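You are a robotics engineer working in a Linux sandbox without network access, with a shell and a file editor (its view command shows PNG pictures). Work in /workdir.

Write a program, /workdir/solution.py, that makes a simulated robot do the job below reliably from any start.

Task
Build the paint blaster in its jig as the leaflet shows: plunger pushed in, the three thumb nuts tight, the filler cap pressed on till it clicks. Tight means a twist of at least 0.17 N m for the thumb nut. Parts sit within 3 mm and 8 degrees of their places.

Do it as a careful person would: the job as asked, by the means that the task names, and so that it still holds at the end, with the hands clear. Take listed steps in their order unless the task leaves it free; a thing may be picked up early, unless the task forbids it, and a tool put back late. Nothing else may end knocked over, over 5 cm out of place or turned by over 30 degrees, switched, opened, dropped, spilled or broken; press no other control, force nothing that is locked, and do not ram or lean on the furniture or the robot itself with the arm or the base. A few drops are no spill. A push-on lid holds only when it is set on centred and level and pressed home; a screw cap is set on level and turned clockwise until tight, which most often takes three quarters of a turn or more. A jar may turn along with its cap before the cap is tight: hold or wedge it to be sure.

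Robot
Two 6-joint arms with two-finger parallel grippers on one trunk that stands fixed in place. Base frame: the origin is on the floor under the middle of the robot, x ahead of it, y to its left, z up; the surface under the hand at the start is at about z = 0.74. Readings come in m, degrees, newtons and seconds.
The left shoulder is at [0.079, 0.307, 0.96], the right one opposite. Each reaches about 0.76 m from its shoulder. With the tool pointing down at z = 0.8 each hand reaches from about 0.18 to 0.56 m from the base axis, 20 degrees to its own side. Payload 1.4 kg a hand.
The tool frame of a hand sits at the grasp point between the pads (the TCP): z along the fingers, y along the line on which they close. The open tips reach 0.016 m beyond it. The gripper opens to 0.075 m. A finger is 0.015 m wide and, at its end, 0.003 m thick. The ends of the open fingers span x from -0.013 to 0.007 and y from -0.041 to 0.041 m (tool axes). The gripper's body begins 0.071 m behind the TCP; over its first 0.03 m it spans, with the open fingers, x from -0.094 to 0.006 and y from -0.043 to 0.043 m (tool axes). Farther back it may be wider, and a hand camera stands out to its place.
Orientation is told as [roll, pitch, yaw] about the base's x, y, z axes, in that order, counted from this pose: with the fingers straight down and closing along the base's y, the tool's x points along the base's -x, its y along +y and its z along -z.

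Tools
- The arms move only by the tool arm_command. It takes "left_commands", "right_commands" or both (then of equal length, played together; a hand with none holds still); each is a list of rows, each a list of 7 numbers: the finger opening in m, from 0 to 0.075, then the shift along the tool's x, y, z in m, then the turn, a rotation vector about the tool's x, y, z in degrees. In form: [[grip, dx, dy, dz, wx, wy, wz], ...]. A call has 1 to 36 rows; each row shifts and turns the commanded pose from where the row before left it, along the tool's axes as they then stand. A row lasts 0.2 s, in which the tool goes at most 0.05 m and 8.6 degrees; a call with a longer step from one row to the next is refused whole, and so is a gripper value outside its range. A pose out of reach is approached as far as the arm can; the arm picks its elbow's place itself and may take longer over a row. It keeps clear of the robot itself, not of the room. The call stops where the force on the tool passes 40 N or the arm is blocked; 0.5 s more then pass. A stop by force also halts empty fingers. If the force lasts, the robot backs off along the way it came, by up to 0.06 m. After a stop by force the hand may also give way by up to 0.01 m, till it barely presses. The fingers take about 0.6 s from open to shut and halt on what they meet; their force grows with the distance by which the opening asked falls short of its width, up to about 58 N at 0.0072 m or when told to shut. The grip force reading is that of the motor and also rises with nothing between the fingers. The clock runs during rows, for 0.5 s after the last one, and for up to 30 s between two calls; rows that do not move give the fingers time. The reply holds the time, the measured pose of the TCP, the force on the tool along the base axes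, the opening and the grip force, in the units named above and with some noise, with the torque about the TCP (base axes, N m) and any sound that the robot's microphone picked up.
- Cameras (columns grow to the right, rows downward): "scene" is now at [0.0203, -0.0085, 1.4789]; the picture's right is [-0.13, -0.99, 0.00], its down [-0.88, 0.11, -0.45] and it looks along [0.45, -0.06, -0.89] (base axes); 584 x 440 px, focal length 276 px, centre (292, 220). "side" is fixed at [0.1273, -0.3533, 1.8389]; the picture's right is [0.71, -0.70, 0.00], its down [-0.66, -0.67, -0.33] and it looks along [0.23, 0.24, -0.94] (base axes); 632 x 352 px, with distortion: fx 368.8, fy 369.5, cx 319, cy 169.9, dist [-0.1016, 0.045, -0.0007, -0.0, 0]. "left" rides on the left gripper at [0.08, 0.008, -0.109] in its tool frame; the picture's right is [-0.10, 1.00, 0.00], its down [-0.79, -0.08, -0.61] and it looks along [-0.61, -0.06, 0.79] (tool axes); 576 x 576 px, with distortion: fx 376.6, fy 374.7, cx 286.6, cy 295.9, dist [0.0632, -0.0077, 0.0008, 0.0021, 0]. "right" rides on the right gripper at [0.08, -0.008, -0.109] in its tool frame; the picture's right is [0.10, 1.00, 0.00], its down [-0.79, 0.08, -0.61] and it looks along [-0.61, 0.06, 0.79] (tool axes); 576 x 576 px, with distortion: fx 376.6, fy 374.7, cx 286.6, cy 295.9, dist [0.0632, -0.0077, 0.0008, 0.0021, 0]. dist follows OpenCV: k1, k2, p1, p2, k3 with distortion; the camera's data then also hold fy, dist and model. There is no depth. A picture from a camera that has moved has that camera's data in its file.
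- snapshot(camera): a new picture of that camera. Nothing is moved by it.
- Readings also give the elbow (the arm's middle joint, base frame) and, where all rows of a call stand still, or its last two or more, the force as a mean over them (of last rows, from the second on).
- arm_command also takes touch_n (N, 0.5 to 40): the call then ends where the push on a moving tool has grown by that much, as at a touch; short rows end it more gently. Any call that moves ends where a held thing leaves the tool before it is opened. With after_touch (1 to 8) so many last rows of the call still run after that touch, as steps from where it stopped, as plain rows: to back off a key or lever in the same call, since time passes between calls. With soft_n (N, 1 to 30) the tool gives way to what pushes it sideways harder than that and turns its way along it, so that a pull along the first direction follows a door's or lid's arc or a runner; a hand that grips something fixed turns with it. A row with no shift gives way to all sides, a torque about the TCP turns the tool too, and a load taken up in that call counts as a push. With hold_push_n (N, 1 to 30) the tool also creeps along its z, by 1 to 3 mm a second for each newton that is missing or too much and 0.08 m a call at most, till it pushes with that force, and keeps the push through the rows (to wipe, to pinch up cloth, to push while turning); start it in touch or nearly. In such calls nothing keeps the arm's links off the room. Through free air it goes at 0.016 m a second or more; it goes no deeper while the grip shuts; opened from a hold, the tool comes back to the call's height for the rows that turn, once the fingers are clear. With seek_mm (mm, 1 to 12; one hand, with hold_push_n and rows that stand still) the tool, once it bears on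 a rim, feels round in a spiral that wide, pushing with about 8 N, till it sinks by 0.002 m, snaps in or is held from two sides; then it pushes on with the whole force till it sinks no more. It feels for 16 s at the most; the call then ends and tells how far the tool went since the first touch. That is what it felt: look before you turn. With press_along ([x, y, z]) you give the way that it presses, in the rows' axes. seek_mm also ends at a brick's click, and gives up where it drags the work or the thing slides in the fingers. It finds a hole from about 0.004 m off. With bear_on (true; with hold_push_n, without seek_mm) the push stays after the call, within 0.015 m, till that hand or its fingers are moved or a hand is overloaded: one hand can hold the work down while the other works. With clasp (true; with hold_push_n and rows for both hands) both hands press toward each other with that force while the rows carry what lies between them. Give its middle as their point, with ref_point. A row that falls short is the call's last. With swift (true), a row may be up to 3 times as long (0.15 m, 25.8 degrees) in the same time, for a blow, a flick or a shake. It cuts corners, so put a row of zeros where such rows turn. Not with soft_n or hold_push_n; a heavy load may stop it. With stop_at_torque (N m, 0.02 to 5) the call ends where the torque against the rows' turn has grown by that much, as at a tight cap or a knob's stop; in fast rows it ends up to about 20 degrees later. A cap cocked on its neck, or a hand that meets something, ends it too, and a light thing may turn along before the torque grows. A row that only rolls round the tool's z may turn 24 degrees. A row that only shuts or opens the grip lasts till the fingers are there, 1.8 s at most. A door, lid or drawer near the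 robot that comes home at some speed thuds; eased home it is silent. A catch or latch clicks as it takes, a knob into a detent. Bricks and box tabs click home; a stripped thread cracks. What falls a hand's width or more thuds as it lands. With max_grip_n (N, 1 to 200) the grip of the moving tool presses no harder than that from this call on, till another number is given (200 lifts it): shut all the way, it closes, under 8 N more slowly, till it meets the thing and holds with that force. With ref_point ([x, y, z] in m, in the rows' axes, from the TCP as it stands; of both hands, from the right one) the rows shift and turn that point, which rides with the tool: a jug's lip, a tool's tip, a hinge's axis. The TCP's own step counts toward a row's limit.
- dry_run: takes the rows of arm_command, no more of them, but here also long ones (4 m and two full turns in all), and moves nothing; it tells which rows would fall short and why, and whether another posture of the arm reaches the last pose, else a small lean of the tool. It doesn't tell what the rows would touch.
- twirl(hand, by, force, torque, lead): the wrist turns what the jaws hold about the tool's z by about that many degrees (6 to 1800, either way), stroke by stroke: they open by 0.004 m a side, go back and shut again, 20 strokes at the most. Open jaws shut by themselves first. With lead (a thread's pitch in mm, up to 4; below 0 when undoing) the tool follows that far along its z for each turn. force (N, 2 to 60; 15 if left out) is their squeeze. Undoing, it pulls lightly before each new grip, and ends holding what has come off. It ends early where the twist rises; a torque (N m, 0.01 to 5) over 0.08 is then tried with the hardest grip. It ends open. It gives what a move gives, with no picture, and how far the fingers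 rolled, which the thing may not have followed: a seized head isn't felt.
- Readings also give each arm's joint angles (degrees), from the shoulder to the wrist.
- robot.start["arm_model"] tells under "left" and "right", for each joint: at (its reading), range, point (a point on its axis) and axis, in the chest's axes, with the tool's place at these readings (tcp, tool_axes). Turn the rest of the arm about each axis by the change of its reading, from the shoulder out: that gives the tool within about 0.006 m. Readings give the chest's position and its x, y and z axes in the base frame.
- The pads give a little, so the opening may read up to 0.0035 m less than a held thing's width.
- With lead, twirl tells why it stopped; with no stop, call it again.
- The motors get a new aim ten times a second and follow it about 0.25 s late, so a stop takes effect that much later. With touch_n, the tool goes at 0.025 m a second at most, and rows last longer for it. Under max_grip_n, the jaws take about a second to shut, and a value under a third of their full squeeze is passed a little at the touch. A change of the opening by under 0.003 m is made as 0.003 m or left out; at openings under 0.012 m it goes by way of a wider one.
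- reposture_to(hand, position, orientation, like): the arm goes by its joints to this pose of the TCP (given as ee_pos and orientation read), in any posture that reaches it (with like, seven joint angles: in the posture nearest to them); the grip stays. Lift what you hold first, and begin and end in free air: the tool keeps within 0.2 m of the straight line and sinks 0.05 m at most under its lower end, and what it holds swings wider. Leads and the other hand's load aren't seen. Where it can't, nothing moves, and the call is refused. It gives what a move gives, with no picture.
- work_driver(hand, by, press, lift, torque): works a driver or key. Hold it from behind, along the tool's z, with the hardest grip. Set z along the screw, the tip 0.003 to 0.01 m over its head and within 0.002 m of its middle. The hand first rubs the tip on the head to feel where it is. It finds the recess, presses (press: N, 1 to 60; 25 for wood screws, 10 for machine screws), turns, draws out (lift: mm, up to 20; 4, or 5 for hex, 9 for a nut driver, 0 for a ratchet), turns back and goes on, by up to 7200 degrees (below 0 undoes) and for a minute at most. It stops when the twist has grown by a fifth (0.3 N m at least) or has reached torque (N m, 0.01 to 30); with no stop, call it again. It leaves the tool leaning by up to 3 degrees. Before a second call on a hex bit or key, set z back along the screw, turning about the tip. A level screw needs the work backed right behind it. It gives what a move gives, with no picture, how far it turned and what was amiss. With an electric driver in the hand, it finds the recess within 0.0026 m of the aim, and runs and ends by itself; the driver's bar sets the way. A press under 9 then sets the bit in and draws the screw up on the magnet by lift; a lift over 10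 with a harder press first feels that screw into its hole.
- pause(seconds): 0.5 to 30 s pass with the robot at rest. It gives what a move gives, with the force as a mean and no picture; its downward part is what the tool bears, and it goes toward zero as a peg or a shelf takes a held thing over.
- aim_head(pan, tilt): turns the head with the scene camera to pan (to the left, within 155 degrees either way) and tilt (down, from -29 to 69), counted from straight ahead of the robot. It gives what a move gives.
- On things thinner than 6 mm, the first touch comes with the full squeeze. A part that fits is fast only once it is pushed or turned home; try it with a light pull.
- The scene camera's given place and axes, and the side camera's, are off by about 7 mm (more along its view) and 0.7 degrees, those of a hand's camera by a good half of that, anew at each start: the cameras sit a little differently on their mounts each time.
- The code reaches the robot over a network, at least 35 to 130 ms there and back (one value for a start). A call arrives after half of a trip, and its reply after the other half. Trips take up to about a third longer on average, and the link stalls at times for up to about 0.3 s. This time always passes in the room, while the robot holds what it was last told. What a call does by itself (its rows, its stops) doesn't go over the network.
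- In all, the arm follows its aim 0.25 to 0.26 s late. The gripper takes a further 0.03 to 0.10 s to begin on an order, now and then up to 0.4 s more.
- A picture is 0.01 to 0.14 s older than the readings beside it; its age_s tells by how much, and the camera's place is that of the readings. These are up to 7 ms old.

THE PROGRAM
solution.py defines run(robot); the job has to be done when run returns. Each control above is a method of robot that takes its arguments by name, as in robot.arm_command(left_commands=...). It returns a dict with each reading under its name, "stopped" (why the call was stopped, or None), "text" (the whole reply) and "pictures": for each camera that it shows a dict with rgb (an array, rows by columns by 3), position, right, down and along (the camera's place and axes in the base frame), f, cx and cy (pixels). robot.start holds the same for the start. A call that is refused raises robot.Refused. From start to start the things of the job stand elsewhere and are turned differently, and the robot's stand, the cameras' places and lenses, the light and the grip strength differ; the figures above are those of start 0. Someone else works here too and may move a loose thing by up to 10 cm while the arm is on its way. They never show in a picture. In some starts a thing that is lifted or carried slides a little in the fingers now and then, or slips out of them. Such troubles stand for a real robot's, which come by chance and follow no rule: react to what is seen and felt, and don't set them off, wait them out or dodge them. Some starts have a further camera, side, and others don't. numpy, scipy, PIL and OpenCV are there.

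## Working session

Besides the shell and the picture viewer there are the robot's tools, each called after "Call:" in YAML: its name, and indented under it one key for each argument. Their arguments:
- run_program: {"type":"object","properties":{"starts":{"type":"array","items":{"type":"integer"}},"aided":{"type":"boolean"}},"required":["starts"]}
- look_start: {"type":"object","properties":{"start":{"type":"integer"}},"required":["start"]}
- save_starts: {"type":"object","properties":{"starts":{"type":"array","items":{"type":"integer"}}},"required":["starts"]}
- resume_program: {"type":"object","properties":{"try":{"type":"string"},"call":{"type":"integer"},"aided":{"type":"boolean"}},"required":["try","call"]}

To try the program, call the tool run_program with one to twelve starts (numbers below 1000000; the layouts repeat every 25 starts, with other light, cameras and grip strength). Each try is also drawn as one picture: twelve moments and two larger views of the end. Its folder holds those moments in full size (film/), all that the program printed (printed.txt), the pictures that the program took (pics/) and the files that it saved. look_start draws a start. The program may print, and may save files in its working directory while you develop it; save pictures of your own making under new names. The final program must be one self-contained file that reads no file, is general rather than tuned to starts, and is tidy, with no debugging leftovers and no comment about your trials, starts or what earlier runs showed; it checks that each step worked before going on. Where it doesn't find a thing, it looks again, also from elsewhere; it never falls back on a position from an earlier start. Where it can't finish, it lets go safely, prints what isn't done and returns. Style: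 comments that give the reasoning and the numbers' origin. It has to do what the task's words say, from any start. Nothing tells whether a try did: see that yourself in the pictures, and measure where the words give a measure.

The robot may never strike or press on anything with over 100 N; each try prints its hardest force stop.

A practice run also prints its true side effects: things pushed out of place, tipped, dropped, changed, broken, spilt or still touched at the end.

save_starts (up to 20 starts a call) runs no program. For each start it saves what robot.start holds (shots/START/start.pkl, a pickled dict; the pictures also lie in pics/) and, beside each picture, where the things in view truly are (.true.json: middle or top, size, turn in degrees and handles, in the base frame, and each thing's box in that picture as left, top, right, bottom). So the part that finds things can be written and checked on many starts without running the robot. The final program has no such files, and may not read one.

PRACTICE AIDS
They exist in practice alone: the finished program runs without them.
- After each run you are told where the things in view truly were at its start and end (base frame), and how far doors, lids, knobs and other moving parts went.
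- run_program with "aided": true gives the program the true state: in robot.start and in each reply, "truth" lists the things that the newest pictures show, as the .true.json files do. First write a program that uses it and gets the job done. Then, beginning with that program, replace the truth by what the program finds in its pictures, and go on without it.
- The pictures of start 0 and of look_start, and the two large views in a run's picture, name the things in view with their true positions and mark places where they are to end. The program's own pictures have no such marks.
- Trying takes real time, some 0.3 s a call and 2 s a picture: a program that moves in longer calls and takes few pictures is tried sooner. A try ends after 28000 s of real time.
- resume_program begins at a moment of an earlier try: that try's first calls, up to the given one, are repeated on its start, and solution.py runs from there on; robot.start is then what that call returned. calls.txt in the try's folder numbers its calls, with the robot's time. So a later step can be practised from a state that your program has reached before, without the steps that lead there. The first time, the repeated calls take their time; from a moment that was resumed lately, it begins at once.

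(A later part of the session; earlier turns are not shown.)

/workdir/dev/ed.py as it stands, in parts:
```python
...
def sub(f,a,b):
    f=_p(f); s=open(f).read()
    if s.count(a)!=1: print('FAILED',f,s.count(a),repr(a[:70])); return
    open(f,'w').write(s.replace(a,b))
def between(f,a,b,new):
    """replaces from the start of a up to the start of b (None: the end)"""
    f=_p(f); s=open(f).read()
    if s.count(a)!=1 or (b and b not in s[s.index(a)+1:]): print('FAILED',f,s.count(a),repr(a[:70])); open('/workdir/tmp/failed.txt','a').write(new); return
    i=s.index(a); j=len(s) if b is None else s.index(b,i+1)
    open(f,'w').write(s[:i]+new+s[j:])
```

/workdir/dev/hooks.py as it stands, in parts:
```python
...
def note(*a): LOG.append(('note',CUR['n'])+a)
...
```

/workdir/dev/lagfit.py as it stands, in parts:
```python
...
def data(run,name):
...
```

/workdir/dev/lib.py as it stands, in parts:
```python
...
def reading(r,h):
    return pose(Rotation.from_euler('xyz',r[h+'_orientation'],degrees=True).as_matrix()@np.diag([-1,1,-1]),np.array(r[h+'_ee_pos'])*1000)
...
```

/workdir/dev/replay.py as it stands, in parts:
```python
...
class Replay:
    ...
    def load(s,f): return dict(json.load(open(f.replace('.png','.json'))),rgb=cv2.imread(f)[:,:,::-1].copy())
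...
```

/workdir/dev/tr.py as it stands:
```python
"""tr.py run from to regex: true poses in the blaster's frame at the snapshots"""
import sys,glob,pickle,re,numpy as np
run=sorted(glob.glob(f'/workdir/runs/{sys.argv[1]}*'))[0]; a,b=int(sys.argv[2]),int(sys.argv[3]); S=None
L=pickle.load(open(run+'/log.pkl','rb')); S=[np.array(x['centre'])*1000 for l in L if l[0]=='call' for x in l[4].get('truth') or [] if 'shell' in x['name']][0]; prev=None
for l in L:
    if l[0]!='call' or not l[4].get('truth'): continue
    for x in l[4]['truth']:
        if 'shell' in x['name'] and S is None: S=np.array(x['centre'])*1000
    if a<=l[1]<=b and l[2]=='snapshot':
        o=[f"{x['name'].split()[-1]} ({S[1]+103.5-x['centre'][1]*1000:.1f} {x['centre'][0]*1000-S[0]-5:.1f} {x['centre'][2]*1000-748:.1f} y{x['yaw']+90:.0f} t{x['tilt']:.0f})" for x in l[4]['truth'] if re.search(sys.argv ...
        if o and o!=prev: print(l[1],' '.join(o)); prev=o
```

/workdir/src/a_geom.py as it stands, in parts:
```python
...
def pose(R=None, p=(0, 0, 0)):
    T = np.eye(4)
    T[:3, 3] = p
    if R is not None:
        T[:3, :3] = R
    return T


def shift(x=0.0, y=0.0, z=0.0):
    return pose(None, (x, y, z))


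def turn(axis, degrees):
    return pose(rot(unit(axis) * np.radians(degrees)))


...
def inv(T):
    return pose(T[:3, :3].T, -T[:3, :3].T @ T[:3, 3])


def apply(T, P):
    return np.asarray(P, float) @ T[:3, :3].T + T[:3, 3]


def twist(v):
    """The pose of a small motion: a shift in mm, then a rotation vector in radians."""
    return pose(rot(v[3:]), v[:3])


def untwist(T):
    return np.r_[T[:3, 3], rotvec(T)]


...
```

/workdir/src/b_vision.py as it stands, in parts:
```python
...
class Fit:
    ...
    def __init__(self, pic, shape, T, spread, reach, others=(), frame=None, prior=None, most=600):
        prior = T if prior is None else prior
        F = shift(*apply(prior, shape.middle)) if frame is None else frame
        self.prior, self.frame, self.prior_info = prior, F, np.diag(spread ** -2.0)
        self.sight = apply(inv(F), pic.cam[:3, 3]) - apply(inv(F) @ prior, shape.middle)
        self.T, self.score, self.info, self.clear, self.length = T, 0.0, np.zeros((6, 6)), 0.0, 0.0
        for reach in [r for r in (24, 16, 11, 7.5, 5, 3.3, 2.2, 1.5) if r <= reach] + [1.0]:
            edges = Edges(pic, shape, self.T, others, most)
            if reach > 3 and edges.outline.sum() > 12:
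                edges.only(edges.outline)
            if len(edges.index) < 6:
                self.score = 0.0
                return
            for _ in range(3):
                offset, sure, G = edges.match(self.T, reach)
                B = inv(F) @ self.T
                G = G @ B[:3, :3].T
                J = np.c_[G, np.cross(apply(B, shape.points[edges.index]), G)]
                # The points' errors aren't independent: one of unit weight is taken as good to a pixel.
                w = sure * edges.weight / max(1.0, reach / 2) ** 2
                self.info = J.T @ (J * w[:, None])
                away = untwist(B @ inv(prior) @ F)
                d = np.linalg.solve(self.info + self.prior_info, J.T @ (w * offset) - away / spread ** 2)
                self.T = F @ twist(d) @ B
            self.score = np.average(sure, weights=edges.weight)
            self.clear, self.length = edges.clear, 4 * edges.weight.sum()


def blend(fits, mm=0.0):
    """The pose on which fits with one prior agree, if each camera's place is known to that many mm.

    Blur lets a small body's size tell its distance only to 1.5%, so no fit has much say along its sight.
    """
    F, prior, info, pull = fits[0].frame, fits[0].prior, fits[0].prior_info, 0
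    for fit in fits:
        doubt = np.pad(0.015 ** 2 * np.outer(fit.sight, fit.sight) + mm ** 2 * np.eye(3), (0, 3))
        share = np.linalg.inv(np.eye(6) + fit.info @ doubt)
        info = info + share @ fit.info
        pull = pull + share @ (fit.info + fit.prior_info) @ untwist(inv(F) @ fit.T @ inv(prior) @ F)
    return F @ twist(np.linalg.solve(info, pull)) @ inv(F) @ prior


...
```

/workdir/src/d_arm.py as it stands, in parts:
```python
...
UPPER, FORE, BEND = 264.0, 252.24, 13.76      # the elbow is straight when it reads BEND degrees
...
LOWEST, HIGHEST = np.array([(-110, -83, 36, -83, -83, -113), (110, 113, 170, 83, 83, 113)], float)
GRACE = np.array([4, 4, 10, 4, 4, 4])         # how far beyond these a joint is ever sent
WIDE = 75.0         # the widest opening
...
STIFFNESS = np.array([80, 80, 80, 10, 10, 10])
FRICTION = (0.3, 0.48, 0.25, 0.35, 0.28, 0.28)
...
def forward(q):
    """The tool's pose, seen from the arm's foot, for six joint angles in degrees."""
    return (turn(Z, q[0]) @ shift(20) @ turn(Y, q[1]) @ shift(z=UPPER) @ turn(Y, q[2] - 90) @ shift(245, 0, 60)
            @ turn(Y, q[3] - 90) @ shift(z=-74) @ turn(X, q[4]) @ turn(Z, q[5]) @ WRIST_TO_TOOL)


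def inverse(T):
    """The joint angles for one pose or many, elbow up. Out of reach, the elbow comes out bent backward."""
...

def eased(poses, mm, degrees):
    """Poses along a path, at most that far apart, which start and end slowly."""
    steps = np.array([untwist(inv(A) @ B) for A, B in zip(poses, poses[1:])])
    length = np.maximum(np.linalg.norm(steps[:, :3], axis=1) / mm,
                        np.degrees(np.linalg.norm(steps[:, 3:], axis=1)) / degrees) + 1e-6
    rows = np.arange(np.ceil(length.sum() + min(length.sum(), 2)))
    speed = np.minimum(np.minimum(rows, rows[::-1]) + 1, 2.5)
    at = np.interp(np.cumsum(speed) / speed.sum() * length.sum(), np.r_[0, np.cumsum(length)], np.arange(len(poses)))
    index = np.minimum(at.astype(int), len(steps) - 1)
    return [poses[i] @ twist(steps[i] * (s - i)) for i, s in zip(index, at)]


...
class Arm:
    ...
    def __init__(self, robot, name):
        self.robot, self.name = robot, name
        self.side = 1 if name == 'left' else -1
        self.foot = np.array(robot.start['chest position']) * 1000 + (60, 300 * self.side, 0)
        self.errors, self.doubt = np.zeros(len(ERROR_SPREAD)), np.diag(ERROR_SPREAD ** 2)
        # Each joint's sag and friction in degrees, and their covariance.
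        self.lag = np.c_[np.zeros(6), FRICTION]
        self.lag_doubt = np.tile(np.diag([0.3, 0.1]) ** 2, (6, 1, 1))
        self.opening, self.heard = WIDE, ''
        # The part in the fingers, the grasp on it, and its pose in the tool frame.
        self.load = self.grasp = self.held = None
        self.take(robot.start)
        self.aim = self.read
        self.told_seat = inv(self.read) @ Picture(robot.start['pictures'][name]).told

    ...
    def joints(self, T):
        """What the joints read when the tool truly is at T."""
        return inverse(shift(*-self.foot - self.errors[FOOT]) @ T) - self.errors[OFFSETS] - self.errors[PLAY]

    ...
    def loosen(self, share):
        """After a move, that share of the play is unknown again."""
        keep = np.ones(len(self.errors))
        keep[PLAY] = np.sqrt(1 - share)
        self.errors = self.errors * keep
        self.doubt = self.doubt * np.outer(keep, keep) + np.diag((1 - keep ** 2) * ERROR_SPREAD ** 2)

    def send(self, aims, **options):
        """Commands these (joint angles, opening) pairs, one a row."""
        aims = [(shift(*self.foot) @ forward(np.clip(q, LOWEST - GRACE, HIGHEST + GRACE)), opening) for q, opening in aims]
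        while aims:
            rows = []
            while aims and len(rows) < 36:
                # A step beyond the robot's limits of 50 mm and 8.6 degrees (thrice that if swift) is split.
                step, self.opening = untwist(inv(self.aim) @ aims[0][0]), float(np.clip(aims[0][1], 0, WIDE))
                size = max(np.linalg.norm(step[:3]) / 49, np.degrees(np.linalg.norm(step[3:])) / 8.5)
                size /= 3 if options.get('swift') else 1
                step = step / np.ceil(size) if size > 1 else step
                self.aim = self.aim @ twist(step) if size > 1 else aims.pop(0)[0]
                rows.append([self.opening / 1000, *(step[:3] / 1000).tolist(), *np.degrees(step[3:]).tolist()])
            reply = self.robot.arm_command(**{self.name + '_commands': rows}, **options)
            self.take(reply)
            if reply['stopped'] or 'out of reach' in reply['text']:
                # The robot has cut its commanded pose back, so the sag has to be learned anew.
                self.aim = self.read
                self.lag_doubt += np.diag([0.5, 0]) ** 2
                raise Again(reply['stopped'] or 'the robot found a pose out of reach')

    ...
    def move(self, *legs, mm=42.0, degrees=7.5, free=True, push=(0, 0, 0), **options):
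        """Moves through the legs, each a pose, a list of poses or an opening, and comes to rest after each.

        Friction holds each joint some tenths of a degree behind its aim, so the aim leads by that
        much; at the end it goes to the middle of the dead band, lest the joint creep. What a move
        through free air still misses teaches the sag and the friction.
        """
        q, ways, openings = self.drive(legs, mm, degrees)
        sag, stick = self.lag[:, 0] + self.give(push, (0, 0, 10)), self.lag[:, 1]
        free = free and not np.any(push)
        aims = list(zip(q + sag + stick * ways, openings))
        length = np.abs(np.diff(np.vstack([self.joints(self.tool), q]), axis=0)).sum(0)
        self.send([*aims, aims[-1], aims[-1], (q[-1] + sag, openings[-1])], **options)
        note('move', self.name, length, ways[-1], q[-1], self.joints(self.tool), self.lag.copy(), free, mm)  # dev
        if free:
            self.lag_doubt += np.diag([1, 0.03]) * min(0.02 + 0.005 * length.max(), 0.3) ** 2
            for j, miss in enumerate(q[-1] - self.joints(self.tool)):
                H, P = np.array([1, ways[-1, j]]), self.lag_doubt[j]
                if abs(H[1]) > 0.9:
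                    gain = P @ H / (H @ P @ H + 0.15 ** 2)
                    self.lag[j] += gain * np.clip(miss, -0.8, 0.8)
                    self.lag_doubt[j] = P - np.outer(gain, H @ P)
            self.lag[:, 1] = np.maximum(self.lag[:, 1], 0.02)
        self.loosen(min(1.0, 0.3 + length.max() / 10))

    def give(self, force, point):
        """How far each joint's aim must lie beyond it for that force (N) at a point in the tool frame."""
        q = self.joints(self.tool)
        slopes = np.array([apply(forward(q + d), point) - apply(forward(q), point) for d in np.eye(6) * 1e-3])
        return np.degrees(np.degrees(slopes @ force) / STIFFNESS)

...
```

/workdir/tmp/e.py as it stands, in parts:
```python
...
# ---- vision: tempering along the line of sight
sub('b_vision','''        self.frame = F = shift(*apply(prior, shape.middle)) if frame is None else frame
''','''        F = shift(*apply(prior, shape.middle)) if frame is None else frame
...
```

```bash
cd /workdir/dev; W=200 ./P 029_start160 303 388 | grep -v FOUND; python tr.py 029_start160 303 390 'blaster trigger'
```

```text
303 PLAN trigger left 0 16.40 True
306 take trigger 22 0.71 [-1.7 0.9 1.6 0 -0.1 -0.1]
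308 take trigger 0 0.73 [1.8 -2.3 0.7 0.2 0.1 0.2]
309 touched 2.60
310 at [1.2 0.4 -1.3 0 0.1 0.1]
311 at [-1 -0.1 0.1 -0.1 0.1 0.1]
312 width 15.10 16.40
314 held 0.66 [0.4 0 0.5 -0.1 0 -2.3] 0.67 [0.9 -0.1 1.5 0 -0.2 -2.4] 14.90 False
316 held 0.60 [0.1 0 0.3 0 0 0.1] 0.60 [0.6 0 1 0 -0.1 0.1] 14.90 True
318 held 0.61 [0 0 0.3 0 0 0] 0.60 [0.4 0 0.8 -0.1 0.5 0.1] 14.90 True
318 off [-0.4 -0.9 0 0 0.3 0.2]
319 down [-0.6 -0.7 14 -0.1 -0.2 -0.1] [-1.1  0.8  0.3]
320 down [0.3 -0.8 7 -0.2 -0.2 0] [ 0.  -0.2 -0.2]
321 down [0.7 -0.6 2.1 -0.1 -0.3 0] [-0.8  0.6  0. ]
322 push [-1 -0.9 -1.2 -0.4 -0.2 0.1] [-3.8  1.8  2.3]
326 RESULT trigger 0.72 0.70 [ -1.9    0.43   0.02  -0.89  -0.63 -10.02] True
328 RESULT trigger 0.77 0.70 [-2.15  0.33  0.09  1.22  1.79 -9.86] True
330 RESULT trigger 0.69 0.63 [-1.73  0.57  0.07  0.61 -0.59 -9.2 ] True
330 REDO trigger
335 at [-0.9 -1.2 -12.6 0.4 -0.1 0]
336 at [-0.7 -0.5 -12.3 0.6 -0.2 -0]
337 at [-0.4 -0.9 -12.2 0.5 -0.1 0.1]
337 AGAIN trigger the fingers came down on the trigger
344 PLAN trigger right 20 64 True
347 take trigger 22 0.64 [3.6 1.6 0.5 2.8 -7.5 -1.4]
349 take trigger 0 0.62 [-0.9 -0.6 -0.6 -1.4 -0.6 1.7]
350 at [-1.3 -2.9 -4.2 0.2 -0.4 0.2]
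351 at [-1.4 -2.8 -4.3 0.5 -0.1 0.2]
352 at [-1.8 -2.7 -4.4 0.6 -0.4 -0.1]
352 AGAIN trigger the fingers came down on the trigger
360 PLAN trigger right 10 64 True
363 take trigger 22 0.63 [2.1 0.9 -0.4 0.5 -6.2 -0.5]
365 take trigger 0 0.58 [-1.1 -0.4 -0.8 -1.6 1.7 1.3]
366 at [-5.5 -6.7 -7.1 1.4 -1.5 0.2]
367 at [-1 -0.5 0.9 0.2 0.2 -0.3]
368 width 63.20 64
370 held 0.61 [-1 0.2 0.7 0.3 0 4.6] 0.62 [-1.1 0.4 0.9 0.3 -0.6 4.4] 63.20 True
372 held 0.57 [0 -0.3 0 0 0 -0.2] 0.57 [0.1 -0.3 0 0 0.4 -0.2] 63.20 True
374 held 0.59 [0.2 -0.4 0.3 0 0 -0.2] 0.60 [1 -0.4 0.8 0 0.9 -0.2] 63.20 True
374 off [2.6 2 -2.8 -0.1 0 -0.4]
376 held 0.61 [0.1 -0.4 0.2 0.1 0 -0] 0.60 [0 0.1 0.3 0.1 -0.5 -0.3] 63.20 True
376 off [-2.1 -3.4 -0.3 -0.1 0.1 0.3]
378 held 0.57 [0.1 -0.4 0.2 0 0 -0.3] 0.58 [0.4 0.3 0.3 0.1 0.7 -0.6] 63.20 True
378 off [2.8 1.5 -2.6 0 -0.1 -0.3]
379 down [-0.4 0.2 12.5 0.5 0.1 0.2] [ 5.   6.4 -1. ]
380 down [-0.8 0.8 8 0.2 0.2 0.1] [ 3.   4.1 -0.6]
381 down [-1 1 3.2 0.3 0.3 -0.1] [ 1.1  1.  -0.5]
382 down [-1.5 0.7 2.8 0.4 0.6 0.1] [1.3 2.3 1.6]
383 ring [3.5, 5, 6.5, 8] [-2 -1.6 0.9 -0.1 0.3 0] [-4.7 -5.4  0.4]
384 push [-0.7 0.1 0.3 -0.1 0.5 -0.8] [-5.  -4.9  2.7]
388 RESULT trigger 0.57 0.91 [0.16 0.36 0.07 0.61 0.13 0.33] True
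388 PLAN tank left 0 15.80 True
306 trigger (321.5 -71.0 -2.0 y189 t0)
314 trigger (318.5 -71.0 25.0 y187 t0)
316 trigger (58.5 7.0 61.0 y0 t1)
318 trigger (57.5 3.0 37.0 y0 t1)
326 trigger (56.5 4.0 17.0 y-10 t0)
342 trigger (56.5 4.0 17.0 y-10 t1)
358 trigger (56.5 5.0 17.0 y-11 t0)
370 trigger (54.5 5.0 48.0 y-8 t1)
372 trigger (56.5 2.0 56.0 y-3 t2)
374 trigger (59.5 5.0 33.0 y-3 t2)
376 trigger (54.5 0.0 35.0 y-2 t2)
378 trigger (60.5 5.0 33.0 y-3 t2)
388 trigger (57.5 4.0 17.0 y0 t1)
```

```bash
cd /workdir/dev; python - <<'E'
import re,glob,pickle,numpy as np
np.set_printoptions(precision=1,suppress=True,linewidth=200)
A=[]
for run in sorted(glob.glob('/workdir/runs/02[7-9]*')):
    try: L=pickle.load(open(run+'/log.pkl','rb'))
    except Exception: continue
    k=0; cur=None
    for l in L:
        if l[0]=='note' and l[2]=='say':
            s=l[3]
            if s.startswith('PLAN'): cur=s.split() if 'nut' in s else None; offs=[]; tq=[]
            if cur and s.startswith('nut'):
                g=re.findall(r'\[([^\]]*)\]',s); v=np.array(g[0].split(),float); a=np.radians(v[5])
                # twist -> approximate: rotate by half the angle
                h=a/2; p=v[:2]*(np.sin(h)/h if abs(h)>1e-3 else 1); offs.append(p[0]*np.cos(h)+p[1]*np.sin(h)); tq.append(float(g[2].split()[2]))
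            if cur and (s.startswith('TIGHT') or s.startswith('AGAIN') and offs):
                o=np.array(offs); A.append((float(cur[4]),cur[3],k,run[-3:],s[:14],len(o),o[1:4],np.abs(o[1:14]).max().round(1),np.median(tq[1:14]).round(2),np.std(tq[1:14]).round(2))); k+=s.startswith('TIGHT'); cur=None
for a in sorted(A,key=lambda a:a[:3]): print(*a)
E
```

```text
-24.0 left 2 160 AGAIN thumb nu 4 [ 7.7  6.3 21.7] 21.7 0.02 0.02
0.0 left 0 121 TIGHT 18 2 27 [0.7 1.6 0.3] 1.9 -0.01 0.05
0.0 left 0 136 TIGHT 17 0 25 [-0.3  0.2 -0.3] 1.6 0.02 0.04
0.0 left 0 163 TIGHT 18 1 26 [ 1.1 -0.3 -0. ] 1.2 -0.01 0.04
0.0 left 2 120 TIGHT 17 0 21 [1.5 1.4 1. ] 1.5 -0.02 0.05
0.0 left 2 121 TIGHT 17 4 38 [0.8 0.2 2. ] 3.5 0.05 0.05
0.0 left 2 122 TIGHT 19 0 26 [0.6 1.4 0.3] 1.9 0.01 0.02
0.0 left 2 137 TIGHT 17 0 22 [-1.2 -0.7 -0.4] 2.0 0.02 0.03
0.0 left 2 139 TIGHT 18 2 39 [-0.1  0.2 -0.3] 1.3 0.0 0.03
0.0 left 2 140 TIGHT 19 2 38 [0.7 1.  0.5] 1.0 0.07 0.04
0.0 left 2 142 TIGHT 17 0 27 [-0.4 -0.4 -0.4] 1.3 0.01 0.02
0.0 left 2 163 TIGHT 19 3 28 [1.1 0.8 0.5] 1.3 0.01 0.03
0.0 right 1 136 TIGHT 21 1 35 [-2.  -1.6 -0.9] 2.5 0.07 0.04
0.0 right 1 130 TIGHT 21 1 37 [-0.9 -0.5 -0.8] 2.7 0.05 0.05
0.0 right 1 131 TIGHT 17 1 33 [-1.5 -0.9 -0.2] 1.5 0.01 0.02
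0.0 right 1 132 TIGHT 18 0 24 [-1.4 -0.4 -0. ] 1.8 0.02 0.04
0.0 right 1 133 TIGHT 18 0 26 [-1.9  0.1  0.3] 1.9 0.05 0.05
0.0 right 1 134 TIGHT 19 3 28 [ 2.6 -0.2  0.7] 2.8 0.05 0.04
0.0 right 1 140 TIGHT 21 1 36 [-2.3  0.  -1.8] 2.3 0.04 0.05
0.0 right 1 160 TIGHT 18 0 23 [ 0.8 -1.3 -0.5] 1.6 0.03 0.07
0.0 right 1 163 TIGHT 19 3 27 [ 0.9 -0.4 -0.6] 1.1 0.03 0.07
0.0 right 2 134 TIGHT 17 0 25 [-0.5 -0.5 -1.2] 1.2 0.03 0.05
10.0 left 0 119 TIGHT 21 4 56 [1.5 1.2 1. ] 1.9 0.07 0.04
10.0 left 0 129 TIGHT 17 3 30 [-1.9 -1.3 -0.6] 3.3 0.04 0.05
10.0 left 0 131 TIGHT 19 0 28 [ 0.3  0.7 -1. ] 2.4 0.04 0.03
10.0 left 0 133 TIGHT 15 2 40 [-0.2 -0.2 -0.2] 0.9 0.02 0.03
10.0 left 0 142 TIGHT 19 1 31 [0.6 0.5 0.1] 2.2 0.03 0.03
10.0 right 0 134 TIGHT 18 3 31 [1.1 2.  0.9] 4.9 0.03 0.05
10.0 right 1 118 TIGHT 17 2 34 [-0.5 -0.6  1.3] 1.7 0.01 0.05
10.0 right 1 121 TIGHT 18 0 25 [-1.  -0.1  0.2] 1.8 0.02 0.03
10.0 right 1 129 TIGHT 17 0 23 [-1.3 -2.9 -3.2] 3.7 -0.01 0.03
10.0 right 1 139 TIGHT 19 0 27 [2.  1.4 0.8] 2.0 0.02 0.03
10.0 right 1 141 TIGHT 20 0 30 [ 0.9 -1.2  2.1] 2.1 0.04 0.04
10.0 right 1 142 TIGHT 19 0 26 [ 0.4 -0.9 -0.1] 4.0 0.07 0.04
10.0 right 2 118 TIGHT 18 9 40 [-3.5 -5.8 -4. ] 6.3 0.08 0.08
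10.0 right 2 131 TIGHT 21 2 41 [-1.5 -1.  -0.6] 1.5 0.05 0.02
10.0 right 2 132 TIGHT 21 4 30 [-1.4 -3.5 -1.9] 3.5 0.06 0.03
20.0 left 0 122 TIGHT 18 0 25 [-0.5 -1.3 -1.2] 1.5 -0.01 0.03
20.0 right 1 119 TIGHT 19 2 35 [-0.5 -0.6 -0.6] 1.4 0.01 0.03
20.0 right 2 129 TIGHT 19 2 33 [-0.2  0.1 -1.1] 1.7 0.03 0.01
20.0 right 2 136 TIGHT 16 5 43 [-0.9 -1.5 -0.8] 3.3 0.1 0.04
20.0 right 2 130 TIGHT 15 8 62 [-3.7 -3.  -2.6] 6.3 0.05 0.03
20.0 right 2 133 TIGHT 15 3 44 [-3.9 -4.2 -2.5] 5.4 0.03 0.06
20.0 right 2 141 TIGHT 18 0 25 [-0.9  0.5 -1.4] 2.1 0.05 0.06
28.0 left 0 118 TIGHT 18 0 27 [ 0.5  1.2 -0.1] 3.0 0.05 0.06
28.0 left 0 120 TIGHT 17 0 21 [ 0.3  0.4 -0. ] 1.8 -0.03 0.02
28.0 left 0 137 TIGHT 18 0 23 [-0.7 -0.2  0.4] 1.6 0.02 0.03
28.0 left 0 139 TIGHT 17 2 43 [ 1.1 -0.7  1. ] 1.1 0.01 0.05
28.0 left 0 160 TIGHT 18 0 26 [-1.2 -0.3  0.3] 1.9 0.02 0.04
28.0 left 1 122 TIGHT 18 12 44 [1.  1.6 1.5] 4.5 0.04 0.03
28.0 right 1 120 TIGHT 18 2 27 [-1.7 -2.  -2.4] 2.4 0.05 0.05
35.0 left 0 130 TIGHT 21 1 33 [1.  0.8 0.6] 1.4 0.0 0.02
35.0 left 0 141 TIGHT 19 1 33 [-0.2 -0.4 -0.7] 1.6 0.02 0.04
35.0 left 1 137 TIGHT 19 1 30 [ 1.1 -0.8 -0.8] 1.9 0.03 0.05
35.0 right 0 132 TIGHT 18 0 26 [-0.6 -0.3 -0.2] 2.2 0.03 0.05
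35.0 right 0 140 TIGHT 20 2 34 [0.9 1.3 1.8] 2.5 0.06 0.03
```

```bash
cd /workdir/dev; cat lagfit.py; cat ../src/a_geom.py | sed -n 1,100p
```

```text
from lib import *
def data(run,name):
    L=pickle.load(open(f'/workdir/runs/{run}/log.pkl','rb')); st=L[0][3]; side=1 if name=='left' else -1
    foot=np.array(st['chest position'])*1000+(60,300*side,0)
    aim=reading(st,name); first=aim; D=[]; seg=0; last=None
    for l in L:
        if l[0]=='call' and name+'_commands' in l[3]:
            for r in l[3][name+'_commands']: aim=aim@twist(np.r_[np.array(r[1:4])*1000,np.radians(r[4:])])
            last=reading(l[4],name)
            if l[4]['stopped'] or 'out of reach' in l[4]['text']: aim=last; seg+=1
        if l[2]=='move' and l[3]==name and l[9]:
            D.append((seg,shift(*-foot)@aim,shift(*-foot)@last,l[5],l[1],l[6]-l[7]))
    return D,shift(*-foot)@first,st
def design(A,ways,c):
    q=inverse(A); JE=np.array([(inverse(shift(*c)@twist(e)@shift(*-c)@A)-q)/e.sum() for e in np.diag([.01]*3+[1e-5]*3)]).T*([1]*3+[np.pi/180]*3)
    return JE,np.eye(6),-np.diag(ways)
if __name__=='__main__':
  for run in sorted(glob.glob('/workdir/runs/02[89]*')):
    run=run.split('/')[-1]
    for name in ('left','right'):
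        try: D,first,st=data(run,name)
        except FileNotFoundError: continue
        D=[d for d in D if d[0]==0 and np.all(np.abs(d[3])>.9)]
        if len(D)<20: continue
        y=np.concatenate([inverse(d[2])-inverse(d[1]) for d in D]); M=[design(d[1],d[3],first[:3,3]) for d in D]; o=''
        for use in ((1,2),(0,2),(0,1,2)):
            H=np.vstack([np.hstack([m[k] for k in use]) for m in M]); x=np.linalg.solve(H.T@H+1e-3*np.eye(H.shape[1]),H.T@y)
            o+=f' {(y-H@x).reshape(-1,6).std(0)[1:4]}'
        print(run[-3:],name[0],len(D),o,'now',np.array([d[5] for d in D]).std(0)[1:4],'E',x[:6].round(1),'sag',x[6:12].round(1),st[name+'_orientation'])
import collections
import contextlib
import functools
import itertools

import cv2
import numpy as np
from scipy.spatial.transform import Rotation

# ---------------------------------------------------------------------------------------------
# Geometry. All lengths are in mm and all poses are 4 x 4 matrices; only Arm talks in metres.
# ---------------------------------------------------------------------------------------------
X, Y, Z = np.eye(3)


def unit(v):
    v = np.asarray(v, float)
    return v / np.maximum(np.linalg.norm(v, axis=-1, keepdims=True), 1e-12)


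def rot(v):
    """Rotation matrix of a rotation vector in radians."""
    return cv2.Rodrigues(np.array(v, float))[0]


def rotvec(R):
    return Rotation.from_matrix(R[:3, :3]).as_rotvec()


def pose(R=None, p=(0, 0, 0)):
    T = np.eye(4)
    T[:3, 3] = p
    if R is not None:
        T[:3, :3] = R
    return T


def shift(x=0.0, y=0.0, z=0.0):
    return pose(None, (x, y, z))


def turn(axis, degrees):
    return pose(rot(unit(axis) * np.radians(degrees)))


def flat(x, y, z, yaw):
    return shift(x, y, z) @ turn(Z, yaw)


def inv(T):
    return pose(T[:3, :3].T, -T[:3, :3].T @ T[:3, 3])


def apply(T, P):
    return np.asarray(P, float) @ T[:3, :3].T + T[:3, 3]


def twist(v):
    """The pose of a small motion: a shift in mm, then a rotation vector in radians."""
    return pose(rot(v[3:]), v[:3])


def untwist(T):
    return np.r_[T[:3, 3], rotvec(T)]


def yaw_of(T):
    return np.degrees(np.arctan2(T[1, 0], T[0, 0]))


def tilt_of(T):
    return np.degrees(np.arccos(np.clip(T[2, 2], -1, 1)))


def wrap(degrees, period=360.0):
    return (degrees + period / 2) % period - period / 2


def gap(A, B):
    """Distance in mm and angle in degrees between two poses."""
    d = untwist(inv(A) @ B)
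    return np.linalg.norm(d[:3]), np.degrees(np.linalg.norm(d[3:]))


def square_up(R):
    u, _, vt = np.linalg.svd(np.array(R, float))
    return u @ vt


# A solid is convex and given as a stack of rings of points: an array (rings, corners, 3).
def prism(outline, z0, z1):
    o = np.array(outline, float)
    return np.array([np.c_[o, np.full(len(o), z)] for z in (z0, z1)])


def box(x0, x1, y0, y1, z0, z1):
    return prism([(x0, y0), (x1, y0), (x1, y1), (x0, y1)], z0, z1)


def lathe(x, y, profile, n=16, phase=0.0):
```

```bash
cd /workdir/dev; cat > lagkal.py <<'E'
"""one-step-ahead test of a Kalman filter on (world offset of the aim, sag, friction)"""
from lagfit import *
ALL=[]
for run in sorted(glob.glob('/workdir/runs/02[89]*')):
    for name in ('left','right'):
        try: D,first,st=data(run.split('/')[-1],name)
        except FileNotFoundError: continue
        if len(D)>10: ALL.append((run[-3:],name,D))
def jac(q):
    T=forward(q); return np.array([untwist(forward(q+d)@inv(T)) for d in np.eye(6)*1e-3]).T*1e3
PRE=[[(d,inverse(d[1]),inverse(d[2]),jac(inverse(d[2]))) for d in D] for _,_,D in ALL]
def cart(q,miss): return (forward(q+miss)-forward(q))[:3,3]
def filt(D,e0=0.5,s0=0.1,walk=0.02,grow=0.001,noise=0.2,fw=0.03,idle=0.35,clip=3):
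    x=np.r_[np.zeros(12),FRICTION]; P=np.diag([0]*6+[s0**2]*6+[0.1**2]*6).astype(float); seg=-1; out=[]; qp=None
    for d,qa,qm,J in D:
        if d[0]!=seg:
            seg=d[0]; x[:6]=0; P[:6]=0; P[:,:6]=0; P[:6,:6]=J@J.T*e0**2
        ways=d[3]; far=np.abs(qm-qp).max() if qp is not None else 30; qp=qm
        P[6:,6:]+=np.diag([1]*6+[fw]*6)*min(walk+grow*far,0.3)**2
        E=twist(x[:6]); pred=inverse(E@d[1])-x[6:12]+0*ways
        H=np.c_[np.linalg.inv(J),-np.eye(6),-np.diag(ways)]
        y=qm-(pred+SIGN*x[12:]*ways)
        H[:,12:]*=-SIGN
        out.append((y,cart(qm,y),cart(qm,d[5]),qm[2]))
        R=np.diag(np.where(np.abs(ways)>.9,noise,idle)**2); Kg=P@H.T@np.linalg.inv(H@P@H.T+R)
        x=x+Kg@np.clip(y,-clip,clip); P=P-Kg@H@P
    return out,x
SIGN=-1
def score(**k):
    O=[o for D in PRE for o in filt(D,**k)[0][2:]]; new=np.array([o[1] for o in O]); old=np.array([o[2] for o in O]); el=np.array([o[3] for o in O])
    n,o=np.linalg.norm(new,axis=1),np.linalg.norm(old,axis=1)
    print(k,'new',np.percentile(n,[50,90,99]),'z',new[:,2].std().round(2),'far',np.percentile(n[el<55],[50,90]),'| old',np.percentile(o,[50,90,99]),old[:,2].std().round(2),np.percentile(o[el<55],[50,90]))
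if __name__=='__main__':
    score()
    for k,vs in dict(walk=(0.005,0.05,0.1),grow=(0,0.003,0.006),noise=(0.12,0.3),s0=(0.3,),fw=(0.003,0.2),idle=(0.2,1),clip=(0.8,)).items():
        for v in vs: score(**{k:v})
E
python lagkal.py
```

```text
{} new [2.03 4.03 7.54] z 2.15 far [2.37 4.81] | old [ 2.1   4.47 10.39] 2.43 [2.49 5.32]
{'walk': 0.005} new [2.01 4.   7.71] z 2.14 far [2.36 4.75] | old [ 2.1   4.47 10.39] 2.43 [2.49 5.32]
{'walk': 0.05} new [2.07 4.12 7.95] z 2.2 far [2.4  5.04] | old [ 2.1   4.47 10.39] 2.43 [2.49 5.32]
{'walk': 0.1} new [2.14 4.32 8.12] z 2.28 far [2.49 5.44] | old [ 2.1   4.47 10.39] 2.43 [2.49 5.32]
{'grow': 0} new [1.96 3.86 7.74] z 2.1 far [2.36 4.52] | old [ 2.1   4.47 10.39] 2.43 [2.49 5.32]
{'grow': 0.003} new [2.17 4.4  8.22] z 2.31 far [2.57 5.38] | old [ 2.1   4.47 10.39] 2.43 [2.49 5.32]
{'grow': 0.006} new [2.21 4.5  8.6 ] z 2.38 far [2.63 5.63] | old [ 2.1   4.47 10.39] 2.43 [2.49 5.32]
{'noise': 0.12} new [2.08 4.17 8.09] z 2.21 far [2.48 5.16] | old [ 2.1   4.47 10.39] 2.43 [2.49 5.32]
{'noise': 0.3} new [2.06 4.07 7.79] z 2.18 far [2.46 4.88] | old [ 2.1   4.47 10.39] 2.43 [2.49 5.32]
{'s0': 0.3} new [2.03 4.06 7.66] z 2.16 far [2.39 4.83] | old [ 2.1   4.47 10.39] 2.43 [2.49 5.32]
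{'fw': 0.003} new [2.03 4.01 7.63] z 2.14 far [2.35 4.77] | old [ 2.1   4.47 10.39] 2.43 [2.49 5.32]
{'fw': 0.2} new [2.05 4.15 8.02] z 2.2 far [2.48 5.06] | old [ 2.1   4.47 10.39] 2.43 [2.49 5.32]
{'idle': 0.2} new [2.01 4.01 7.56] z 2.15 far [2.37 4.81] | old [ 2.1   4.47 10.39] 2.43 [2.49 5.32]
{'idle': 1} new [2.04 4.08 7.6 ] z 2.15 far [2.41 4.87] | old [ 2.1   4.47 10.39] 2.43 [2.49 5.32]
{'clip': 0.8} new [2.03 4.09 8.29] z 2.24 far [2.42 4.98] | old [ 2.1   4.47 10.39] 2.43 [2.49 5.32]
```

```bash
cd /workdir/dev; cat > lagkal.py <<'E'
"""one-step-ahead test of a Kalman filter on (world offset of the aim, sag, friction)"""
from lib import *
def data(run,name):
    L=pickle.load(open(f'/workdir/runs/{run}/log.pkl','rb')); st=L[0][3]; side=1 if name=='left' else -1
    foot=np.array(st['chest position'])*1000+(60,300*side,0)
    aim=reading(st,name); D=[]; seg=0; last=None
    for l in L:
        if l[0]=='call' and name+'_commands' in l[3]:
            for r in l[3][name+'_commands']: lead=aim; aim=aim@twist(np.r_[np.array(r[1:4])*1000,np.radians(r[4:])])
            last=reading(l[4],name); w=l[4][name+'_gripper_width']
            if l[4]['stopped'] or 'out of reach' in l[4]['text']: aim=last; seg+=1
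        if l[2]=='move' and l[3]==name and l[9]:
            D.append((seg,shift(*-foot)@lead,shift(*-foot)@last,l[5],l[1],l[6]-l[7],l[4],l[10]))
    return D
def jac(q):
    T=forward(q); return np.array([untwist(forward(q+d)@inv(T)) for d in np.eye(6)*1e-3]).T*1e3
def grav(q):
    pts=lambda q: [apply(turn(Z,q[0])@shift(20)@turn(Y,q[1])@shift(z=UPPER),(0,0,0)),apply(forward(q),(44,0,-166-74)),apply(forward(q),(0,0,-80))]
    return np.array([(np.array(pts(q+d))-pts(q))[:,2] for d in np.eye(6)*1e-3])*1e3*57.3/1000/STIFFNESS[:,None]*57.3   # degrees per N
try: PRE=pickle.load(open('/workdir/tmp/lagpre.pkl','rb'))
except FileNotFoundError:
    ALL=[]
    for run in sorted(glob.glob('/workdir/runs/02[89]*')):
        for name in ('left','right'):
            try: D=data(run.split('/')[-1],name)
            except FileNotFoundError: continue
            if len(D)>10: ALL.append((run[-3:],name,D))
    PRE=[[(d,inverse(d[1]),inverse(d[2]),jac(inverse(d[2])),grav(inverse(d[2]))) for d in D] for _,_,D in ALL]; pickle.dump(PRE,open('/workdir/tmp/lagpre.pkl','wb'))
def cart(q,miss): return (forward(q+miss)-forward(q))[:3,3]
def filt(D,e0=0.5,s0=0.1,walk=0.02,grow=0.0,noise=0.2,fw=0.03,idle=0.35,clip=3,g=0.0,f0=0.1,ew=0.0):
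    x=np.r_[np.zeros(12),FRICTION,0,0,0]; P=np.diag([0]*6+[s0**2]*6+[f0**2]*6+[g*g]*3).astype(float); seg=-1; out=[]; qp=None
    for d,qa,qm,J,G in D:
        if d[0]!=seg:
            seg=d[0]; x[:6]=0; P[:6]=0; P[:,:6]=0; P[:6,:6]=J@J.T*e0**2
        ways=d[3]; far=d[6].max()
        P[6:18,6:18]+=np.diag([1]*6+[fw]*6)*min(walk+grow*far,0.3)**2; P[:6,:6]+=J@J.T*ew**2
        H=np.c_[np.linalg.inv(J),-np.eye(6),-np.diag(ways),G]
        y=qm-(inverse(twist(x[:6])@d[1])+H[:,6:]@x[6:])
        out.append((y,cart(qm,y),cart(qm,d[5]),qm[2],d,qm))
        R=np.diag(np.where(np.abs(ways)>.9,noise,idle)**2); Kg=P@H.T@np.linalg.inv(H@P@H.T+R)
        x=x+Kg@np.clip(y,-clip,clip); P=P-Kg@H@P
    return out,x
def score(**k):
    O=[o for D in PRE for o in filt(D,**k)[0][2:]]; new=np.array([o[1] for o in O]); old=np.array([o[2] for o in O]); el=np.array([o[3] for o in O])
    n,o=np.linalg.norm(new,axis=1),np.linalg.norm(old,axis=1); slow=np.array([o[4][7]<20 for o in O])
    print(k,'new',np.percentile(n,[50,90,99]),'z',new[:,2].std().round(2),'far',np.percentile(n[el<55],[50,90]),'slow',np.percentile(n[slow],[50,90]),'| old',np.percentile(o,[50,90,99]),old[:,2].std().round(2),np.percentile(o[el<55],[50,90]),np.percentile(o[slow],[50,90])); return O
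if __name__=='__main__':
    score()
    for k,vs in dict(g=(1,),walk=(0,0.05),grow=(0.002,),s0=(0,0.3),f0=(0.2,),fw=(0,0.2),idle=(0.2,1),ew=(0.03,0.1)).items():
        for v in vs: score(**{k:v})
    score(walk=0,s0=0,ew=0.03); score(walk=0,s0=0,ew=0.06); score(walk=0,s0=0,ew=0.03,g=1)
    print(np.array([filt(D,g=1)[1][12:] for D in PRE]))
E
python lagkal.py
```

```text
{} new [1.91 3.78 7.4 ] z 2.1 far [2.25 4.56] slow [1.95 4.06] | old [ 2.1   4.47 10.39] 2.43 [2.49 5.32] [1.97 3.7 ]
{'g': 1} new [1.91 3.79 7.44] z 2.1 far [2.24 4.58] slow [1.89 4.11] | old [ 2.1   4.47 10.39] 2.43 [2.49 5.32] [1.97 3.7 ]
{'walk': 0} new [2.03 4.01 8.81] z 2.24 far [2.34 4.66] slow [2.09 4.52] | old [ 2.1   4.47 10.39] 2.43 [2.49 5.32] [1.97 3.7 ]
{'walk': 0.05} new [1.86 3.76 7.37] z 2.06 far [2.23 4.57] slow [1.84 3.82] | old [ 2.1   4.47 10.39] 2.43 [2.49 5.32] [1.97 3.7 ]
{'grow': 0.002} new [1.91 3.78 7.34] z 2.08 far [2.27 4.69] slow [1.87 3.73] | old [ 2.1   4.47 10.39] 2.43 [2.49 5.32] [1.97 3.7 ]
{'s0': 0} new [1.9  3.78 7.37] z 2.1 far [2.23 4.53] slow [1.93 4.07] | old [ 2.1   4.47 10.39] 2.43 [2.49 5.32] [1.97 3.7 ]
{'s0': 0.3} new [1.91 3.8  7.4 ] z 2.11 far [2.25 4.62] slow [1.95 4.08] | old [ 2.1   4.47 10.39] 2.43 [2.49 5.32] [1.97 3.7 ]
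{'f0': 0.2} new [1.92 3.8  7.39] z 2.11 far [2.23 4.59] slow [1.95 4.08] | old [ 2.1   4.47 10.39] 2.43 [2.49 5.32] [1.97 3.7 ]
{'fw': 0} new [1.93 3.87 7.46] z 2.12 far [2.24 4.61] slow [1.96 4.09] | old [ 2.1   4.47 10.39] 2.43 [2.49 5.32] [1.97 3.7 ]
{'fw': 0.2} new [1.87 3.68 7.52] z 2.06 far [2.17 4.54] slow [1.91 4.01] | old [ 2.1   4.47 10.39] 2.43 [2.49 5.32] [1.97 3.7 ]
{'idle': 0.2} new [1.91 3.76 7.41] z 2.1 far [2.24 4.55] slow [1.94 4.08] | old [ 2.1   4.47 10.39] 2.43 [2.49 5.32] [1.97 3.7 ]
{'idle': 1} new [1.9  3.8  7.41] z 2.1 far [2.23 4.59] slow [1.96 4.06] | old [ 2.1   4.47 10.39] 2.43 [2.49 5.32] [1.97 3.7 ]
{'ew': 0.03} new [1.84 3.72 7.33] z 2.07 far [2.22 4.67] slow [1.9  3.98] | old [ 2.1   4.47 10.39] 2.43 [2.49 5.32] [1.97 3.7 ]
{'ew': 0.1} new [1.9  3.84 7.55] z 2.13 far [2.29 4.83] slow [1.88 3.95] | old [ 2.1   4.47 10.39] 2.43 [2.49 5.32] [1.97 3.7 ]
{'walk': 0, 's0': 0, 'ew': 0.03} new [1.84 3.75 7.43] z 2.07 far [2.24 4.64] slow [1.97 4.04] | old [ 2.1   4.47 10.39] 2.43 [2.49 5.32] [1.97 3.7 ]
{'walk': 0, 's0': 0, 'ew': 0.06} new [1.86 3.79 7.57] z 2.08 far [2.27 4.74] slow [1.9  4.03] | old [ 2.1   4.47 10.39] 2.43 [2.49 5.32] [1.97 3.7 ]
{'walk': 0, 's0': 0, 'ew': 0.03, 'g': 1} new [1.85 3.69 7.51] z 2.08 far [2.26 4.65] slow [1.92 4.05] | old [ 2.1   4.47 10.39] 2.43 [2.49 5.32] [1.97 3.7 ]
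[[ 0.26  0.44  0.35  0.46  0.27  0.26  0.46  0.03 -0.46]
 [ 0.31  0.46  0.33  0.44  0.29  0.18 -0.36  0.07 -0.2 ]
 [ 0.26  0.48  0.27  0.47  0.24  0.12 -0.61 -0.07  0.14]
 [ 0.3   0.46  0.2   0.29  0.2   0.26 -0.32  0.24 -0.41]
 [ 0.35  0.42  0.33  0.39  0.28  0.21 -0.69 -0.07  0.07]
 [ 0.29  0.46  0.32  0.42  0.23  0.18 -0.59 -0.11  0.24]
 [ 0.29  0.46  0.43  0.36  0.37  0.23  0.17  0.   -0.07]
 [ 0.37  0.43  0.19  0.33  0.28  0.13  0.53  0.06 -0.11]
 [ 0.37  0.42  0.26  0.43  0.27  0.29  0.06 -0.02 -0.23]
 [ 0.41  0.4   0.56  0.55  0.18  0.22  0.45 -0.21  0.39]
 [ 0.25  0.31  0.68  0.45  0.26  0.29 -0.35  0.08 -0.04]
 [ 0.32  0.43  0.22  0.51  0.25  0.26  0.04  0.03 -0.3 ]
 [ 0.4   0.44  0.37  0.45  0.25  0.21  0.26 -0.02 -0.24]
 [ 0.29  0.47  0.5   0.49  0.33  0.21 -0.12  0.05  0.11]
 [ 0.3   0.49  0.33  0.47  0.24  0.2  -0.02  0.15 -0.34]
 [ 0.38  0.49  0.49  0.44  0.26  0.17 -0.42  0.1  -0.38]
 [ 0.28  0.44  0.68  0.72  0.22  0.29 -1.9   0.13  0.24]
 [ 0.33  0.42  0.53  0.47  0.29  0.23 -0.65 -0.01  0.06]
 [ 0.36  0.33  0.45  0.52  0.18  0.27 -0.2  -0.16  0.19]
 [ 0.28  0.5   0.68  0.62  0.27  0.23 -1.13 -0.15  0.31]
 [ 0.27  0.48  0.37  0.46  0.28  0.29 -0.78 -0.11  0.18]
 [ 0.3   0.45  0.38  0.49  0.21  0.18 -0.36 -0.    0.03]
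 [ 0.29  0.36  0.57  0.52  0.27  0.28  0.35  0.07  0.03]
 [ 0.17  0.5   0.52  0.41  0.26  0.21 -0.55 -0.04  0.11]
 [ 0.35  0.28 -0.04  0.29  0.42  0.32 -0.25 -0.03 -0.09]
 [ 0.17  0.37  0.29  0.48  0.29  0.25 -1.26 -0.01 -0.16]
 [ 0.38  0.4   0.25  0.43  0.27  0.32 -0.38 -0.12  0.34]
 [ 0.4   0.34  0.12  0.45  0.23  0.3  -0.28  0.02  0.08]
 [ 0.27  0.43  0.41  0.57  0.3   0.35 -2.34  0.12  0.35]
 [ 0.21  0.4   0.16  0.31  0.18  0.3  -0.46 -0.02  0.06]
 [ 0.6   0.31  0.18  0.31  0.32  0.44 -0.23 -0.1   0.09]
 [ 0.28  0.3   0.18  0.42  0.26  0.12 -0.86  0.02 -0.06]]
```

```bash
cd /workdir; cp -r src bak/src_c12a; cd dev; ./R <<'E'
from ed import *
sub('b_vision',"""        self.sight = apply(inv(F), pic.cam[:3, 3]) - apply(inv(F) @ prior, shape.middle)
""","""        # Blur lets a small body's size tell its distance only to 1.5%, and a rough one's hardly at all.
        self.vague = (apply(inv(F), pic.cam[:3, 3]) - apply(inv(F) @ prior, shape.middle)) * (0.3 if shape.rough else 0.015)
""")
sub('b_vision','''if each camera's place is known to that many mm.

    Blur lets a small body's size tell its distance only to 1.5%, so no fit has much say along its sight.
    """''','''if each camera's place is known to that many mm."""''')
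sub('b_vision',"0.015 ** 2 * np.outer(fit.sight, fit.sight)","np.outer(fit.vague, fit.vague)")
sub('d_arm',"GRACE = np.array([4, 4, 10, 4, 4, 4]) ","GRACE = np.array([4, 4, 8, 4, 4, 4])  ")
sub('d_arm','''def eased(''','''def within_reach(q):
    """The joint angles cut back to their ranges. As the elbow is bent, the hand keeps its direction."""
    bend = max(LOWEST[2] - GRACE[2] - q[2], 0) * np.array([0, -FORE, UPPER + FORE, -UPPER, 0, 0]) / (UPPER + FORE)
    return np.clip(q + bend, LOWEST - GRACE, HIGHEST + GRACE)


def eased(''')
between('d_arm',"        # Each joint's sag and friction in degrees","        self.opening, self.heard","")
sub('d_arm',"""        self.aim = self.read
        self.told_seat""","""        # Rows count from the commanded pose, which the robot doesn't tell. It is estimated along with the friction.
        self.aim, self.friction, self.lag_doubt = self.read, np.array(FRICTION), np.diag([0] * 6 + [0.1 ** 2] * 6)
        self.doubt_aim(0.5)
        self.told_seat""")
sub('d_arm','''    def send(self''','''    def doubt_aim(self, degrees):
        """Adds that doubt in each joint to the commanded pose. Gives its twist about the foot for a degree of each."""
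        q = self.joints(self.tool)
        slopes = np.array([untwist(forward(q + d) @ inv(forward(q))) for d in np.eye(6) * 1e-3]).T / 1e-3
        self.lag_doubt[:6, :6] += slopes @ slopes.T * degrees ** 2
        return slopes

    def learn_lag(self, miss, way):
        """Kalman step: the joints came to rest that many degrees off, having last turned that way."""
        H = np.c_[np.linalg.inv(self.doubt_aim(0.05)), -np.diag(way)]
        P = self.lag_doubt + np.diag([0] * 6 + [0.01 ** 2] * 6)
        # A joint that has hardly turned may stand anywhere in its dead band.
        gain = P @ H.T @ np.linalg.inv(H @ P @ H.T + np.diag(np.where(np.abs(way) > 0.9, 0.2, 0.35) ** 2))
        change, self.lag_doubt = gain @ np.clip(miss, -1.5, 1.5), P - gain @ H @ P
        self.aim = shift(*self.foot) @ twist(change[:6]) @ shift(*-self.foot) @ self.aim
        self.friction = np.maximum(self.friction + change[6:], 0.02)

    def send(self''')
sub('d_arm',"forward(np.clip(q, LOWEST - GRACE, HIGHEST + GRACE))","forward(within_reach(q))")
sub('d_arm',"""                # The robot has cut its commanded pose back, so the sag has to be learned anew.
                self.aim = self.read
                self.lag_doubt += np.diag([0.5, 0]) ** 2
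""","""                # The robot has cut its commanded pose back to about where the tool is.
                self.aim = self.read
                self.doubt_aim(0.5)
""")
sub('d_arm',"lest the joint creep. What a move\n        through free air still misses teaches the sag and the friction.","lest the joint creep. Only a move\n        through free air is learned from.")
between('d_arm',"        sag, stick = self.lag","        self.loosen(min(1.0","""        strained = q + self.give(push, (0, 0, 10))
        aims = list(zip(strained + self.friction * ways, openings))
        length = np.abs(np.diff(np.vstack([self.joints(self.tool), q]), axis=0)).sum(0)
        self.send([*aims, aims[-1], aims[-1], (strained[-1], openings[-1])], **options)
        note('move', self.name, length, ways[-1], q[-1], self.joints(self.tool), self.friction.copy(), free and not np.any(push), mm)  # dev
        if free and not np.any(push):
            self.learn_lag(self.joints(self.tool) - within_reach(q[-1]), ways[-1])
""")
E
sed -n '/def move/,/def give/p' ../src/d_arm.py; cat ed.py; grep -n "lag\b\|\.sight" ../src/*.py *.py | grep -v "^lag\|^x_\|^fric"
```

```text
    def move(self, *legs, mm=42.0, degrees=7.5, free=True, push=(0, 0, 0), **options):
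        """Moves through the legs, each a pose, a list of poses or an opening, and comes to rest after each.

        Friction holds each joint some tenths of a degree behind its aim, so the aim leads by that
        much; at the end it goes to the middle of the dead band, lest the joint creep. Only a move
        through free air is learned from.
        """
        q, ways, openings = self.drive(legs, mm, degrees)
        strained = q + self.give(push, (0, 0, 10))
        aims = list(zip(strained + self.friction * ways, openings))
        length = np.abs(np.diff(np.vstack([self.joints(self.tool), q]), axis=0)).sum(0)
        self.send([*aims, aims[-1], aims[-1], (strained[-1], openings[-1])], **options)
        note('move', self.name, length, ways[-1], q[-1], self.joints(self.tool), self.friction.copy(), free and not np.any(push), mm)  # dev
        if free and not np.any(push):
            self.learn_lag(self.joints(self.tool) - within_reach(q[-1]), ways[-1])
        self.loosen(min(1.0, 0.3 + length.max() / 10))

    def give(self, force, point):
def _p(f): return '/workdir/'+(f if '/' in f else 'src/'+f)+('' if f.endswith('.py') else '.py')
def sub(f,a,b):
    f=_p(f); s=open(f).read()
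    if s.count(a)!=1: print('FAILED',f,s.count(a),repr(a[:70])); return
    open(f,'w').write(s.replace(a,b))
def between(f,a,b,new):
    """replaces from the start of a up to the start of b (None: the end)"""
    f=_p(f); s=open(f).read()
    if s.count(a)!=1 or (b and b not in s[s.index(a)+1:]): print('FAILED',f,s.count(a),repr(a[:70])); open('/workdir/tmp/failed.txt','a').write(new); return
    i=s.index(a); j=len(s) if b is None else s.index(b,i+1)
    open(f,'w').write(s[:i]+new+s[j:])
../src/d_arm.py:174:    def learn_lag(self, miss, way):
../src/d_arm.py:237:            self.learn_lag(self.joints(self.tool) - within_reach(q[-1]), ways[-1])
../src/h_handle.py:267:        """The open hand swings back and shuts again. It aims beside the nut by as much as it used to lag."""
spr.py:6:        doubt = np.pad(vague ** 2 * np.outer(fit.sight, fit.sight) + mm ** 2 * np.eye(3), (0, 3))
```

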